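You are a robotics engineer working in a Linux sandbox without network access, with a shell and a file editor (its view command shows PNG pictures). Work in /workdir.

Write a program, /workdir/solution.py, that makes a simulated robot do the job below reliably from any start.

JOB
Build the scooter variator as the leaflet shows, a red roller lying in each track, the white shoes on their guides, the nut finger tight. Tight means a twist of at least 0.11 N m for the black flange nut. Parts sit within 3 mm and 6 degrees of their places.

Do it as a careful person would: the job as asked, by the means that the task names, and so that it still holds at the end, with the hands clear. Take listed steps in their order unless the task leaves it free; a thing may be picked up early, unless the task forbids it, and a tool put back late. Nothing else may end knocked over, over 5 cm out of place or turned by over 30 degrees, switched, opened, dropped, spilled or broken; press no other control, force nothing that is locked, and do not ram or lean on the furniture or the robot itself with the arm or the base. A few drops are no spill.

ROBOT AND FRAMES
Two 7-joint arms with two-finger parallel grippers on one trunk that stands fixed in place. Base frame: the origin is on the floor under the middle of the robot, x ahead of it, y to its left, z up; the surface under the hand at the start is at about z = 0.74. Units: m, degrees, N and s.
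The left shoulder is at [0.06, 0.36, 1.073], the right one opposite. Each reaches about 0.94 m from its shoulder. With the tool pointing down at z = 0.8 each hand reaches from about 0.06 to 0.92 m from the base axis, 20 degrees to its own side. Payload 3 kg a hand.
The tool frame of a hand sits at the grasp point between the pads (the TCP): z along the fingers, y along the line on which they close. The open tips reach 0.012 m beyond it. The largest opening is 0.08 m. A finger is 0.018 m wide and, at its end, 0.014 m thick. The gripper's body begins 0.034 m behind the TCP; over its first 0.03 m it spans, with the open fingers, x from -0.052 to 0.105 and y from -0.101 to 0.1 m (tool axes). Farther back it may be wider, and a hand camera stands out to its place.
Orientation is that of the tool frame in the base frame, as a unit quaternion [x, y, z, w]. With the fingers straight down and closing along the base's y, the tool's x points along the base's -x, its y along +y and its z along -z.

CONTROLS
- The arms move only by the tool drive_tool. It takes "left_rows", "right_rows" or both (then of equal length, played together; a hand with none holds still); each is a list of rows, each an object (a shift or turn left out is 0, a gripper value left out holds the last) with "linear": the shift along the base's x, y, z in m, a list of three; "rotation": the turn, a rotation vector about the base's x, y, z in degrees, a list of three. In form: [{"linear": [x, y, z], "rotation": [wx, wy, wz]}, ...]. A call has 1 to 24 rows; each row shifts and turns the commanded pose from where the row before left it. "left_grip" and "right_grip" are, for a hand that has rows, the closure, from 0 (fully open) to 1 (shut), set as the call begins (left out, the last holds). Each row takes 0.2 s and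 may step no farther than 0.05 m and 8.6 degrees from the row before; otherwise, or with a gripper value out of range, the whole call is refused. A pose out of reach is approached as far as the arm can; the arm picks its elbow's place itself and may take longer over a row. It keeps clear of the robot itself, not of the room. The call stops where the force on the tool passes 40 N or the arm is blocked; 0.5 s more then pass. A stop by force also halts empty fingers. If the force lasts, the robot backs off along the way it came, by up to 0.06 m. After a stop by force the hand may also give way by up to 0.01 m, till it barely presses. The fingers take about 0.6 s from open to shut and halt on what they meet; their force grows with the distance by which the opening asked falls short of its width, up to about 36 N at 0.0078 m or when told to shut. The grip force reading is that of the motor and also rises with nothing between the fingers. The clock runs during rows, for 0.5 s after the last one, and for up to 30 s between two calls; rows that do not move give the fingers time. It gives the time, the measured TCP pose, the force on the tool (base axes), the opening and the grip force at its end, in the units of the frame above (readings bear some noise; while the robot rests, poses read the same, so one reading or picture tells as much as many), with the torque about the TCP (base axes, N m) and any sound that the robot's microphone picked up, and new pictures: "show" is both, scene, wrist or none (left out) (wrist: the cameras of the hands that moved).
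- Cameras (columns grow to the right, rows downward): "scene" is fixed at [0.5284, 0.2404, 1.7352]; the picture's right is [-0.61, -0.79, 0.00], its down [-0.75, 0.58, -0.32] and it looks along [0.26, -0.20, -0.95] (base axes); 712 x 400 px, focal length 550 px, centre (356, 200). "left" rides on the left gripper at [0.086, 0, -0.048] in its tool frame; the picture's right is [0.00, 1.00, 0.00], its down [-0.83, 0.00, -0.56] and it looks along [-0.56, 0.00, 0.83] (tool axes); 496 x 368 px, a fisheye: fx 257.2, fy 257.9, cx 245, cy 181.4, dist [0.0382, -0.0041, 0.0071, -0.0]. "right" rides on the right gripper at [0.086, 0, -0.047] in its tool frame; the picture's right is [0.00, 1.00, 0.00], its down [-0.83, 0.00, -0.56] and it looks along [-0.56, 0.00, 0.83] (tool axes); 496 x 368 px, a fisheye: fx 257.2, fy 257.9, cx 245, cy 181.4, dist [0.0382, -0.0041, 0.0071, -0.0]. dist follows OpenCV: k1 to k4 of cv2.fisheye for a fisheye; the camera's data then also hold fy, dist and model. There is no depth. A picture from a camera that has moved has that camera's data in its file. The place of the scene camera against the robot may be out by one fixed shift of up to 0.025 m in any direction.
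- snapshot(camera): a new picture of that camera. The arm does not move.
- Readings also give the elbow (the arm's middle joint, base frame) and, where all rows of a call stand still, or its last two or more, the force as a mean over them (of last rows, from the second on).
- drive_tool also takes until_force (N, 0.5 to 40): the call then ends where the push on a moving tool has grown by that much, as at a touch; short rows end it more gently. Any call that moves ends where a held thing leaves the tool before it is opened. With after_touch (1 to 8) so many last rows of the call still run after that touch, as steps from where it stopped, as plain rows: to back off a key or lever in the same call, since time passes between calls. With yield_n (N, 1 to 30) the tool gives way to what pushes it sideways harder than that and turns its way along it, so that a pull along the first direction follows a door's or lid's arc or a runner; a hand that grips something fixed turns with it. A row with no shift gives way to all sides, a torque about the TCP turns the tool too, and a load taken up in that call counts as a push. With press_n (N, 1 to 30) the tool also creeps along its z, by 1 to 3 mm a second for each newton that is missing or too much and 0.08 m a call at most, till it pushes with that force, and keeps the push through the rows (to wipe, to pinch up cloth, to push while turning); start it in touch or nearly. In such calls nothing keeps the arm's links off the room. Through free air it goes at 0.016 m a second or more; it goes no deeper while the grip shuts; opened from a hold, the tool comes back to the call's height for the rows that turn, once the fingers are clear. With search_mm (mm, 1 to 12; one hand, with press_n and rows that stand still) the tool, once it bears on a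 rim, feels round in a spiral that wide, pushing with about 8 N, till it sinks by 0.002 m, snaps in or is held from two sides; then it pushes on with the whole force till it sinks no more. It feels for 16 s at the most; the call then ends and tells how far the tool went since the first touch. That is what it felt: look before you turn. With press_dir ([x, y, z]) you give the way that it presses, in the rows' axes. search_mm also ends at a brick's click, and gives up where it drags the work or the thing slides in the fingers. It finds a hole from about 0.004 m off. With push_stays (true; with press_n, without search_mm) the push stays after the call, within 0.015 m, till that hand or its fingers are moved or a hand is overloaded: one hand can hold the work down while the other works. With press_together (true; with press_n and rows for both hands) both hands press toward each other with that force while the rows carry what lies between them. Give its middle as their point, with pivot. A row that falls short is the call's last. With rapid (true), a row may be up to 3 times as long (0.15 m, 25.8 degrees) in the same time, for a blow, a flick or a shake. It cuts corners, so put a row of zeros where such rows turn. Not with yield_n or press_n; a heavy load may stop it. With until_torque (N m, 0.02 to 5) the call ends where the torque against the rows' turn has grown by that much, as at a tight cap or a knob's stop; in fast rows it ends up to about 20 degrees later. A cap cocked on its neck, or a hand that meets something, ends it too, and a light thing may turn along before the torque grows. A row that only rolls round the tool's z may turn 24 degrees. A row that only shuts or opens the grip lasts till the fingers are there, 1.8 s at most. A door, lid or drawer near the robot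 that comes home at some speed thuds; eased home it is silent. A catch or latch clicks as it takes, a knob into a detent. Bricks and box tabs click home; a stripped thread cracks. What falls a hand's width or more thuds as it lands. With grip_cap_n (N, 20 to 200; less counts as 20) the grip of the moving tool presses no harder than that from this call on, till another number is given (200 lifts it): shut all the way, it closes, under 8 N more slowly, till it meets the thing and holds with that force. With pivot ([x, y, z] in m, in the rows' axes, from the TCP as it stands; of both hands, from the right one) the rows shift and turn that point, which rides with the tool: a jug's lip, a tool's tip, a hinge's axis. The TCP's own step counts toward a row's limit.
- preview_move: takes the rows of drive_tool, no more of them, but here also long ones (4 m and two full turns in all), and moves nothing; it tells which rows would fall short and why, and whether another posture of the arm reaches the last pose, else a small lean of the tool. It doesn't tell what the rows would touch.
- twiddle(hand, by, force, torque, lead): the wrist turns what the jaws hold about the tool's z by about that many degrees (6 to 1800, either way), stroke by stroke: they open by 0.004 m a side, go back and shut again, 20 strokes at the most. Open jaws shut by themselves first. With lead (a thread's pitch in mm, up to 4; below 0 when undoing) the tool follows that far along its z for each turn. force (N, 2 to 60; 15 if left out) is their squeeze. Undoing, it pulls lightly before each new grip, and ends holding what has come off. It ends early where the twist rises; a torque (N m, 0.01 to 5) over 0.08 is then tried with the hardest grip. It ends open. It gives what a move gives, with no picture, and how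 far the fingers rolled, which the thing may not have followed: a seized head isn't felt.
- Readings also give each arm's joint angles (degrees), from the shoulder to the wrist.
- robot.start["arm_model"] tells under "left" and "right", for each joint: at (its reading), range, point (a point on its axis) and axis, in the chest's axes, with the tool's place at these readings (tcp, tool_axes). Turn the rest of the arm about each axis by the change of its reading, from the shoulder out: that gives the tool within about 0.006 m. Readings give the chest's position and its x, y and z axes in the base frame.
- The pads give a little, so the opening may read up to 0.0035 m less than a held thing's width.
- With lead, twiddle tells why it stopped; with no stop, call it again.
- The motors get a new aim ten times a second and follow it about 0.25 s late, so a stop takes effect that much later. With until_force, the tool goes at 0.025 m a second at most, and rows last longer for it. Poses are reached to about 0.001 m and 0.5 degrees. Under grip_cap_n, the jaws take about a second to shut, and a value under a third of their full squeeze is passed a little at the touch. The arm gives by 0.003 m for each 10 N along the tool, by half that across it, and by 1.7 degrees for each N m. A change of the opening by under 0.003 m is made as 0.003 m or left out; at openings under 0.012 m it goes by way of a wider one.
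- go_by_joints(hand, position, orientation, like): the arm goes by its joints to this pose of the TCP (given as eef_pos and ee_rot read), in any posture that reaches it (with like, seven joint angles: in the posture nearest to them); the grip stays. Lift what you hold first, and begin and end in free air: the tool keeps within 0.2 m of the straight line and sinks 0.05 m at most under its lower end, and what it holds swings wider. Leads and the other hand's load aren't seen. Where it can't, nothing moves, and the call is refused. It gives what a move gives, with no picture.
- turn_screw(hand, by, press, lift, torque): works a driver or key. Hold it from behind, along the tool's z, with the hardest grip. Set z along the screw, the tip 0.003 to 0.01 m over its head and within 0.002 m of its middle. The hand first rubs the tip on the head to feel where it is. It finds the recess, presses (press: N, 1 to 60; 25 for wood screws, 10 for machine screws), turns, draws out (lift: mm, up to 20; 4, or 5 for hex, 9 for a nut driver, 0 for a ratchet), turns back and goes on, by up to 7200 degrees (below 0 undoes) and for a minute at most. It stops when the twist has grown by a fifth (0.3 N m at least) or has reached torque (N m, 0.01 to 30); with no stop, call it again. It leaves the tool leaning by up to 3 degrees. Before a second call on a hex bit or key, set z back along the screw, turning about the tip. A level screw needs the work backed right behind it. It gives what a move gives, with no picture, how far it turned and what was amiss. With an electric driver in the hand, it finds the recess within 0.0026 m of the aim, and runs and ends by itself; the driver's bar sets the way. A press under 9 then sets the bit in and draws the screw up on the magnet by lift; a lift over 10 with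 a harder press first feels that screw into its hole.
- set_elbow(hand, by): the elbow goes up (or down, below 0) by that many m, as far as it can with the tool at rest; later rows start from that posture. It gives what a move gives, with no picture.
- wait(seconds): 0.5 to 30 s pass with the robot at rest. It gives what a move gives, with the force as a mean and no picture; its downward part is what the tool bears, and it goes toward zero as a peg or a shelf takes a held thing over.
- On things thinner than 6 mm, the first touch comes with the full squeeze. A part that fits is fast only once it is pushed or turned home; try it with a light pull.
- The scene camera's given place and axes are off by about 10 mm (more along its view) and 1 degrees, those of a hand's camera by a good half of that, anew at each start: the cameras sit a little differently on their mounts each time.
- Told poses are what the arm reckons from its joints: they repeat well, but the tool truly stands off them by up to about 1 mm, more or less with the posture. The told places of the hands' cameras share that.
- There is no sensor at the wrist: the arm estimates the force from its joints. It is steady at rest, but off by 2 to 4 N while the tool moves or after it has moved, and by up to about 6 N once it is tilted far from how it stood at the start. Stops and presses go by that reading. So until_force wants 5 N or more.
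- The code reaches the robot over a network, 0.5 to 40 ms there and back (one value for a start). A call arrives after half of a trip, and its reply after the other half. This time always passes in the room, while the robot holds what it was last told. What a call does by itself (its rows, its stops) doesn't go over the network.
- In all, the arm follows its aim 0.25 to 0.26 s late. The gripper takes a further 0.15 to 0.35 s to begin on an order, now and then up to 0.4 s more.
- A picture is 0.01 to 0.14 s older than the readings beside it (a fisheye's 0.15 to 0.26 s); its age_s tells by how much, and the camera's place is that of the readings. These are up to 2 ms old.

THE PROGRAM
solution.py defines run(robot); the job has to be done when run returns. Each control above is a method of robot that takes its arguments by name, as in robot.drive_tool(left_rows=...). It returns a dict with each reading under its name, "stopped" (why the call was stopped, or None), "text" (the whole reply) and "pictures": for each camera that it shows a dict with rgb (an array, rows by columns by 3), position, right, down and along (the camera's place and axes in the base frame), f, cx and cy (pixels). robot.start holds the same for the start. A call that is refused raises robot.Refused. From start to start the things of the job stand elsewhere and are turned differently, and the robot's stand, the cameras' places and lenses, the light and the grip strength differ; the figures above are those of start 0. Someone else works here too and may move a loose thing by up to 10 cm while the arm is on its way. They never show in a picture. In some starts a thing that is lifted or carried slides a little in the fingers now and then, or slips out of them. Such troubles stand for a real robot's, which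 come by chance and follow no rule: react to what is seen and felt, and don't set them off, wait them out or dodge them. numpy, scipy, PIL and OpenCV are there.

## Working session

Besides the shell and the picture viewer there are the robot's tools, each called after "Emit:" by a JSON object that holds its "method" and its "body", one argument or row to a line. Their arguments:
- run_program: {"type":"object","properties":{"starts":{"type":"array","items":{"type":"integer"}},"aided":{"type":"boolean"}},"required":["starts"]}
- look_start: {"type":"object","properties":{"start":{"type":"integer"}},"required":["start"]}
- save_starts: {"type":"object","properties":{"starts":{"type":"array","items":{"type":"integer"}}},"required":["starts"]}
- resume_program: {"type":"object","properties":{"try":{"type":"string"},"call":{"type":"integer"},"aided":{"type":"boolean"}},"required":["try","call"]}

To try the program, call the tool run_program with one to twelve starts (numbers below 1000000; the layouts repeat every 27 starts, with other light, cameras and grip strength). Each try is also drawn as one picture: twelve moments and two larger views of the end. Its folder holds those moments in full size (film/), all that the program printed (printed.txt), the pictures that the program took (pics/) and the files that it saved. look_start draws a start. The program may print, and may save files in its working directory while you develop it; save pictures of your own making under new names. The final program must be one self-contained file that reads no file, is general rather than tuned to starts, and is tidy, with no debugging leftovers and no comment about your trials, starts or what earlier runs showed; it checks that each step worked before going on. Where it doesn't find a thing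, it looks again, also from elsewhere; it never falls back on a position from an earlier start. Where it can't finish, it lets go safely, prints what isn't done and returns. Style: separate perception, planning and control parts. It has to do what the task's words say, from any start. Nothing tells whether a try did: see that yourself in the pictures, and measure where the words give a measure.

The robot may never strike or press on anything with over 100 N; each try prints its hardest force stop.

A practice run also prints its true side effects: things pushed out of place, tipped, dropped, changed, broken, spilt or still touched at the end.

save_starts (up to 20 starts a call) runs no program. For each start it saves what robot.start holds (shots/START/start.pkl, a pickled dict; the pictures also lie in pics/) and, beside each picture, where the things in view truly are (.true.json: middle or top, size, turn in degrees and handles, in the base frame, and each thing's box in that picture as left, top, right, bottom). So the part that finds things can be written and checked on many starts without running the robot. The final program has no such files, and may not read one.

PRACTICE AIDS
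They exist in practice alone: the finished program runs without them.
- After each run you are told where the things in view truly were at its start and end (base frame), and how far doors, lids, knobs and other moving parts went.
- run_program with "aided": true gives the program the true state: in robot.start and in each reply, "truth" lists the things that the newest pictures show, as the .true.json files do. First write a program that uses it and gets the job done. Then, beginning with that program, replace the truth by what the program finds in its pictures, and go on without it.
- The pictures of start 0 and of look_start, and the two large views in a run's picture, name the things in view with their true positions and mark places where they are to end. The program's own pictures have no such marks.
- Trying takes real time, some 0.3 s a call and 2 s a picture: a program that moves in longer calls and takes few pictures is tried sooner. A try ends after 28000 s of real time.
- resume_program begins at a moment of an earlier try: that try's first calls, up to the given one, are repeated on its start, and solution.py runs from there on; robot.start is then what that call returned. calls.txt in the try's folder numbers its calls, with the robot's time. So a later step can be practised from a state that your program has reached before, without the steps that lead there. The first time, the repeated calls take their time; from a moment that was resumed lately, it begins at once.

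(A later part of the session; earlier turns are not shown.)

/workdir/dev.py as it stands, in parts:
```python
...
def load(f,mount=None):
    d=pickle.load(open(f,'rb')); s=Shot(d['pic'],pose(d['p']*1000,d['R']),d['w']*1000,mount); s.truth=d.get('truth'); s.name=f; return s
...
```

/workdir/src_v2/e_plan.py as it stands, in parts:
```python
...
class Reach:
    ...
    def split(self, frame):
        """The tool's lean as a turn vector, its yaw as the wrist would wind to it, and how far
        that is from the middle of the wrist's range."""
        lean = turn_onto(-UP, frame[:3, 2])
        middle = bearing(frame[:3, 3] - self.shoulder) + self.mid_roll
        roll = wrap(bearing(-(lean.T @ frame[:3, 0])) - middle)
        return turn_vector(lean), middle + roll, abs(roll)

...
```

Emit:
{"method": "run_program", "body": {
  "starts": [540031,540032,540033],
  "aided": false
}}

```text
start 540031: the program ran to its end; ended at 1022 s after 402 calls; force stops 0; side effects: none; picture: runs/092_start540031/film.png
truly, at the start (base frame, m): pulley sleeve middle [0.616, 0.034, 0.761], turned -83.0 degrees; ramp plate middle [0.869, -0.152, 0.747], turned -75.0 degrees; red roller weight middle [0.755, 0.38, 0.757], turned -90.0 degrees; red roller weight middle [0.755, 0.33, 0.757], turned -90.0 degrees; red roller weight middle [0.755, 0.28, 0.757], turned -90.0 degrees; red roller weight middle [0.855, 0.38, 0.757], turned -90.0 degrees; red roller weight middle [0.855, 0.33, 0.757], turned -90.0 degrees; red roller weight middle [0.856, 0.28, 0.757], turned -90.0 degrees; white guide shoe middle [0.74, -0.063, 0.749], turned 2.0 degrees; white guide shoe middle [0.656, -0.118, 0.749], turned 26.0 degrees; white guide shoe middle [0.625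, -0.274, 0.749], turned 10.0 degrees; black flange nut middle [0.762, -0.312, 0.746], turned -68.0 degrees
truly, at the end (base frame, m): ramp plate middle [0.785, 0.06, 0.801], turned 28.0 degrees; red roller weight middle [0.762, 0.047, 0.778], turned 30.0 degrees; white guide shoe middle [0.825, 0.06, 0.799], turned 0.0 degrees; white guide shoe middle [0.766, 0.095, 0.799], turned 120.0 degrees; white guide shoe middle [0.765, 0.026, 0.799], turned -120.0 degrees; black flange nut middle [0.785, 0.06, 0.815], turned -59.0 degrees; black damper rubber middle [0.685, -0.492, 0.754], turned -90.0 degrees; black damper rubber middle [0.685, -0.577, 0.754], turned -90.0 degrees; black damper rubber middle [0.81, -0.492, 0.754], turned -90.0 degrees; black damper rubber middle [0.81, -0.577, 0.754], turned -90.0 degrees
The variator is built and its nut is tight.

start 540032: the program ran to its end; ended at 959 s after 417 calls; force stops 0; side effects: none; picture: runs/092_start540032/film.png
truly, at the start (base frame, m): pulley sleeve middle [0.693, -0.102, 0.761], turned -64.0 degrees; ramp plate middle [0.854, -0.076, 0.747], turned -82.0 degrees; red roller weight middle [0.755, 0.38, 0.757], turned -90.0 degrees; red roller weight middle [0.755, 0.33, 0.757], turned -90.0 degrees; red roller weight middle [0.755, 0.28, 0.757], turned -90.0 degrees; red roller weight middle [0.855, 0.38, 0.757], turned -90.0 degrees; red roller weight middle [0.855, 0.33, 0.757], turned -90.0 degrees; red roller weight middle [0.855, 0.28, 0.757], turned -90.0 degrees; white guide shoe middle [0.624, -0.149, 0.749], turned -34.0 degrees; white guide shoe middle [0.716, -0.169, 0.749], turned 36.0 degrees; white guide shoe middle [0.781, -0.238, 0.749], turned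 27.0 degrees; black flange nut middle [0.831, -0.276, 0.746], turned -92.0 degrees; black damper rubber middle [0.685, -0.492, 0.754], turned -90.0 degrees
truly, at the end (base frame, m): ramp plate middle [0.785, 0.06, 0.801], turned 29.0 degrees; white guide shoe middle [0.825, 0.06, 0.799], turned -1.0 degrees; white guide shoe middle [0.765, 0.026, 0.799], turned -120.0 degrees; white guide shoe middle [0.765, 0.095, 0.799], turned 120.0 degrees; black flange nut middle [0.785, 0.06, 0.815], turned 60.0 degrees; black damper rubber middle [0.685, -0.492, 0.754], turned -90.0 degrees; black damper rubber middle [0.685, -0.577, 0.754], turned -90.0 degrees; black damper rubber middle [0.81, -0.492, 0.754], turned -90.0 degrees; black damper rubber middle [0.81, -0.577, 0.754], turned -90.0 degrees
Setback: the sleeve slipped out of the fingers.
The variator is built and its nut is tight.

start 540033: the program ran to its end; ended at 1056 s after 426 calls; force stops 0; side effects: none; picture: runs/092_start540033/film.png
truly, at the start (base frame, m): pulley sleeve middle [0.702, -0.082, 0.761], turned -79.0 degrees; ramp plate middle [0.852, -0.157, 0.747], turned -79.0 degrees; red roller weight middle [0.755, 0.38, 0.757], turned -90.0 degrees; red roller weight middle [0.755, 0.33, 0.757], turned -90.0 degrees; red roller weight middle [0.755, 0.28, 0.757], turned -90.0 degrees; red roller weight middle [0.855, 0.38, 0.757], turned -90.0 degrees; red roller weight middle [0.855, 0.33, 0.757], turned -90.0 degrees; red roller weight middle [0.849, 0.28, 0.757], turned -90.0 degrees; white guide shoe middle [0.63, -0.117, 0.749], turned -34.0 degrees; white guide shoe middle [0.794, -0.247, 0.749], turned -22.0 degrees; white guide shoe middle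 [0.707, -0.269, 0.749], turned -17.0 degrees; black flange nut middle [0.878, -0.264, 0.746], turned -64.0 degrees; black damper rubber middle [0.685, -0.492, 0.754], turned -90.0 degrees
truly, at the end (base frame, m): ramp plate middle [0.785, 0.06, 0.801], turned 28.0 degrees; red roller weight middle [0.762, 0.048, 0.778], turned 30.0 degrees; white guide shoe middle [0.825, 0.059, 0.799], turned 0.0 degrees; white guide shoe middle [0.766, 0.095, 0.799], turned 120.0 degrees; white guide shoe middle [0.765, 0.026, 0.799], turned -120.0 degrees; black flange nut middle [0.785, 0.06, 0.815], turned 58.0 degrees; black damper rubber middle [0.685, -0.492, 0.754], turned -90.0 degrees; black damper rubber middle [0.685, -0.577, 0.754], turned -90.0 degrees; black damper rubber middle [0.81, -0.492, 0.754], turned -90.0 degrees; black damper rubber middle [0.81, -0.577, 0.754], turned -90.0 degrees
Setback: the roller slipped out of the fingers.
Setback: the roller slipped out of the fingers.
The variator is built and its nut is tight.
```

```bash
cd /workdir && cmp solution.py final_v19.py && echo same && python - <<'EOF'
import glob,cv2,numpy as np,json
tiles=[]
for d in sorted(glob.glob('runs/092_start*')):
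    fs=sorted(glob.glob(d+'/pics/*_left.png'),key=lambda f:int(f.split('/')[-1].split('_')[0]))
    last=json.load(open(fs[-2].replace('.png','.json')))
    best=None
    for f in fs:
        j=json.load(open(f.replace('.png','.json')))
        if np.linalg.norm(np.array(j['position'])-np.array(last['position']))<0.004:
            im=cv2.imread(f).astype(int); c=im[80:280,145:345]
            r=((c[...,2]>1.9*c[...,1])&(c[...,2]>60)).sum()
            if best is None or r>best[0]: best=(r,f)
    a=cv2.imread(best[1])[70:290,135:355]; b=cv2.imread(fs[-1])[70:290,135:355]
    t=np.hstack([a,b]).copy(); cv2.putText(t,d[-6:],(4,16),0,0.55,(0,255,255),2); tiles.append(t)
cv2.imwrite('/tmp/end092.png',np.hstack(tiles))
EOF
cat runs/08[56]_start*/printed.txt runs/092_start*/printed.txt | sort | uniq -c; grep -l slipped runs/08[56]_start*/printed.txt runs/092_start*/printed.txt | wc -l
```

```text
same
      1 Setback: the nut sits badly in the fingers.
      1 Setback: the nut slipped out of the fingers.
      2 Setback: the ramp plate slipped out of the fingers.
      7 Setback: the roller slipped out of the fingers.
      4 Setback: the shoe slipped out of the fingers.
      2 Setback: the sleeve slipped out of the fingers.
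     27 The variator is built and its nut is tight.
9
```

View /tmp/end092.png

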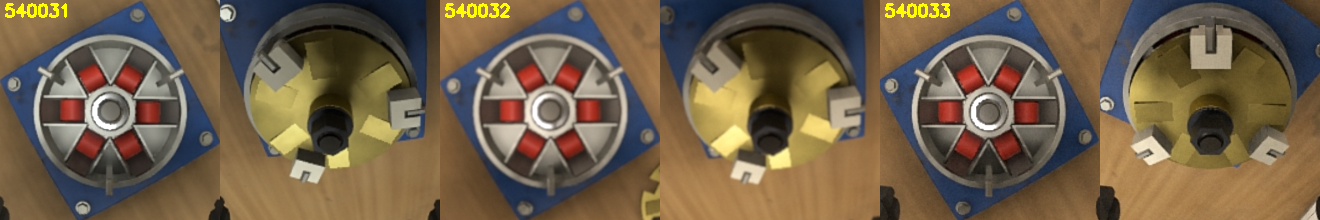

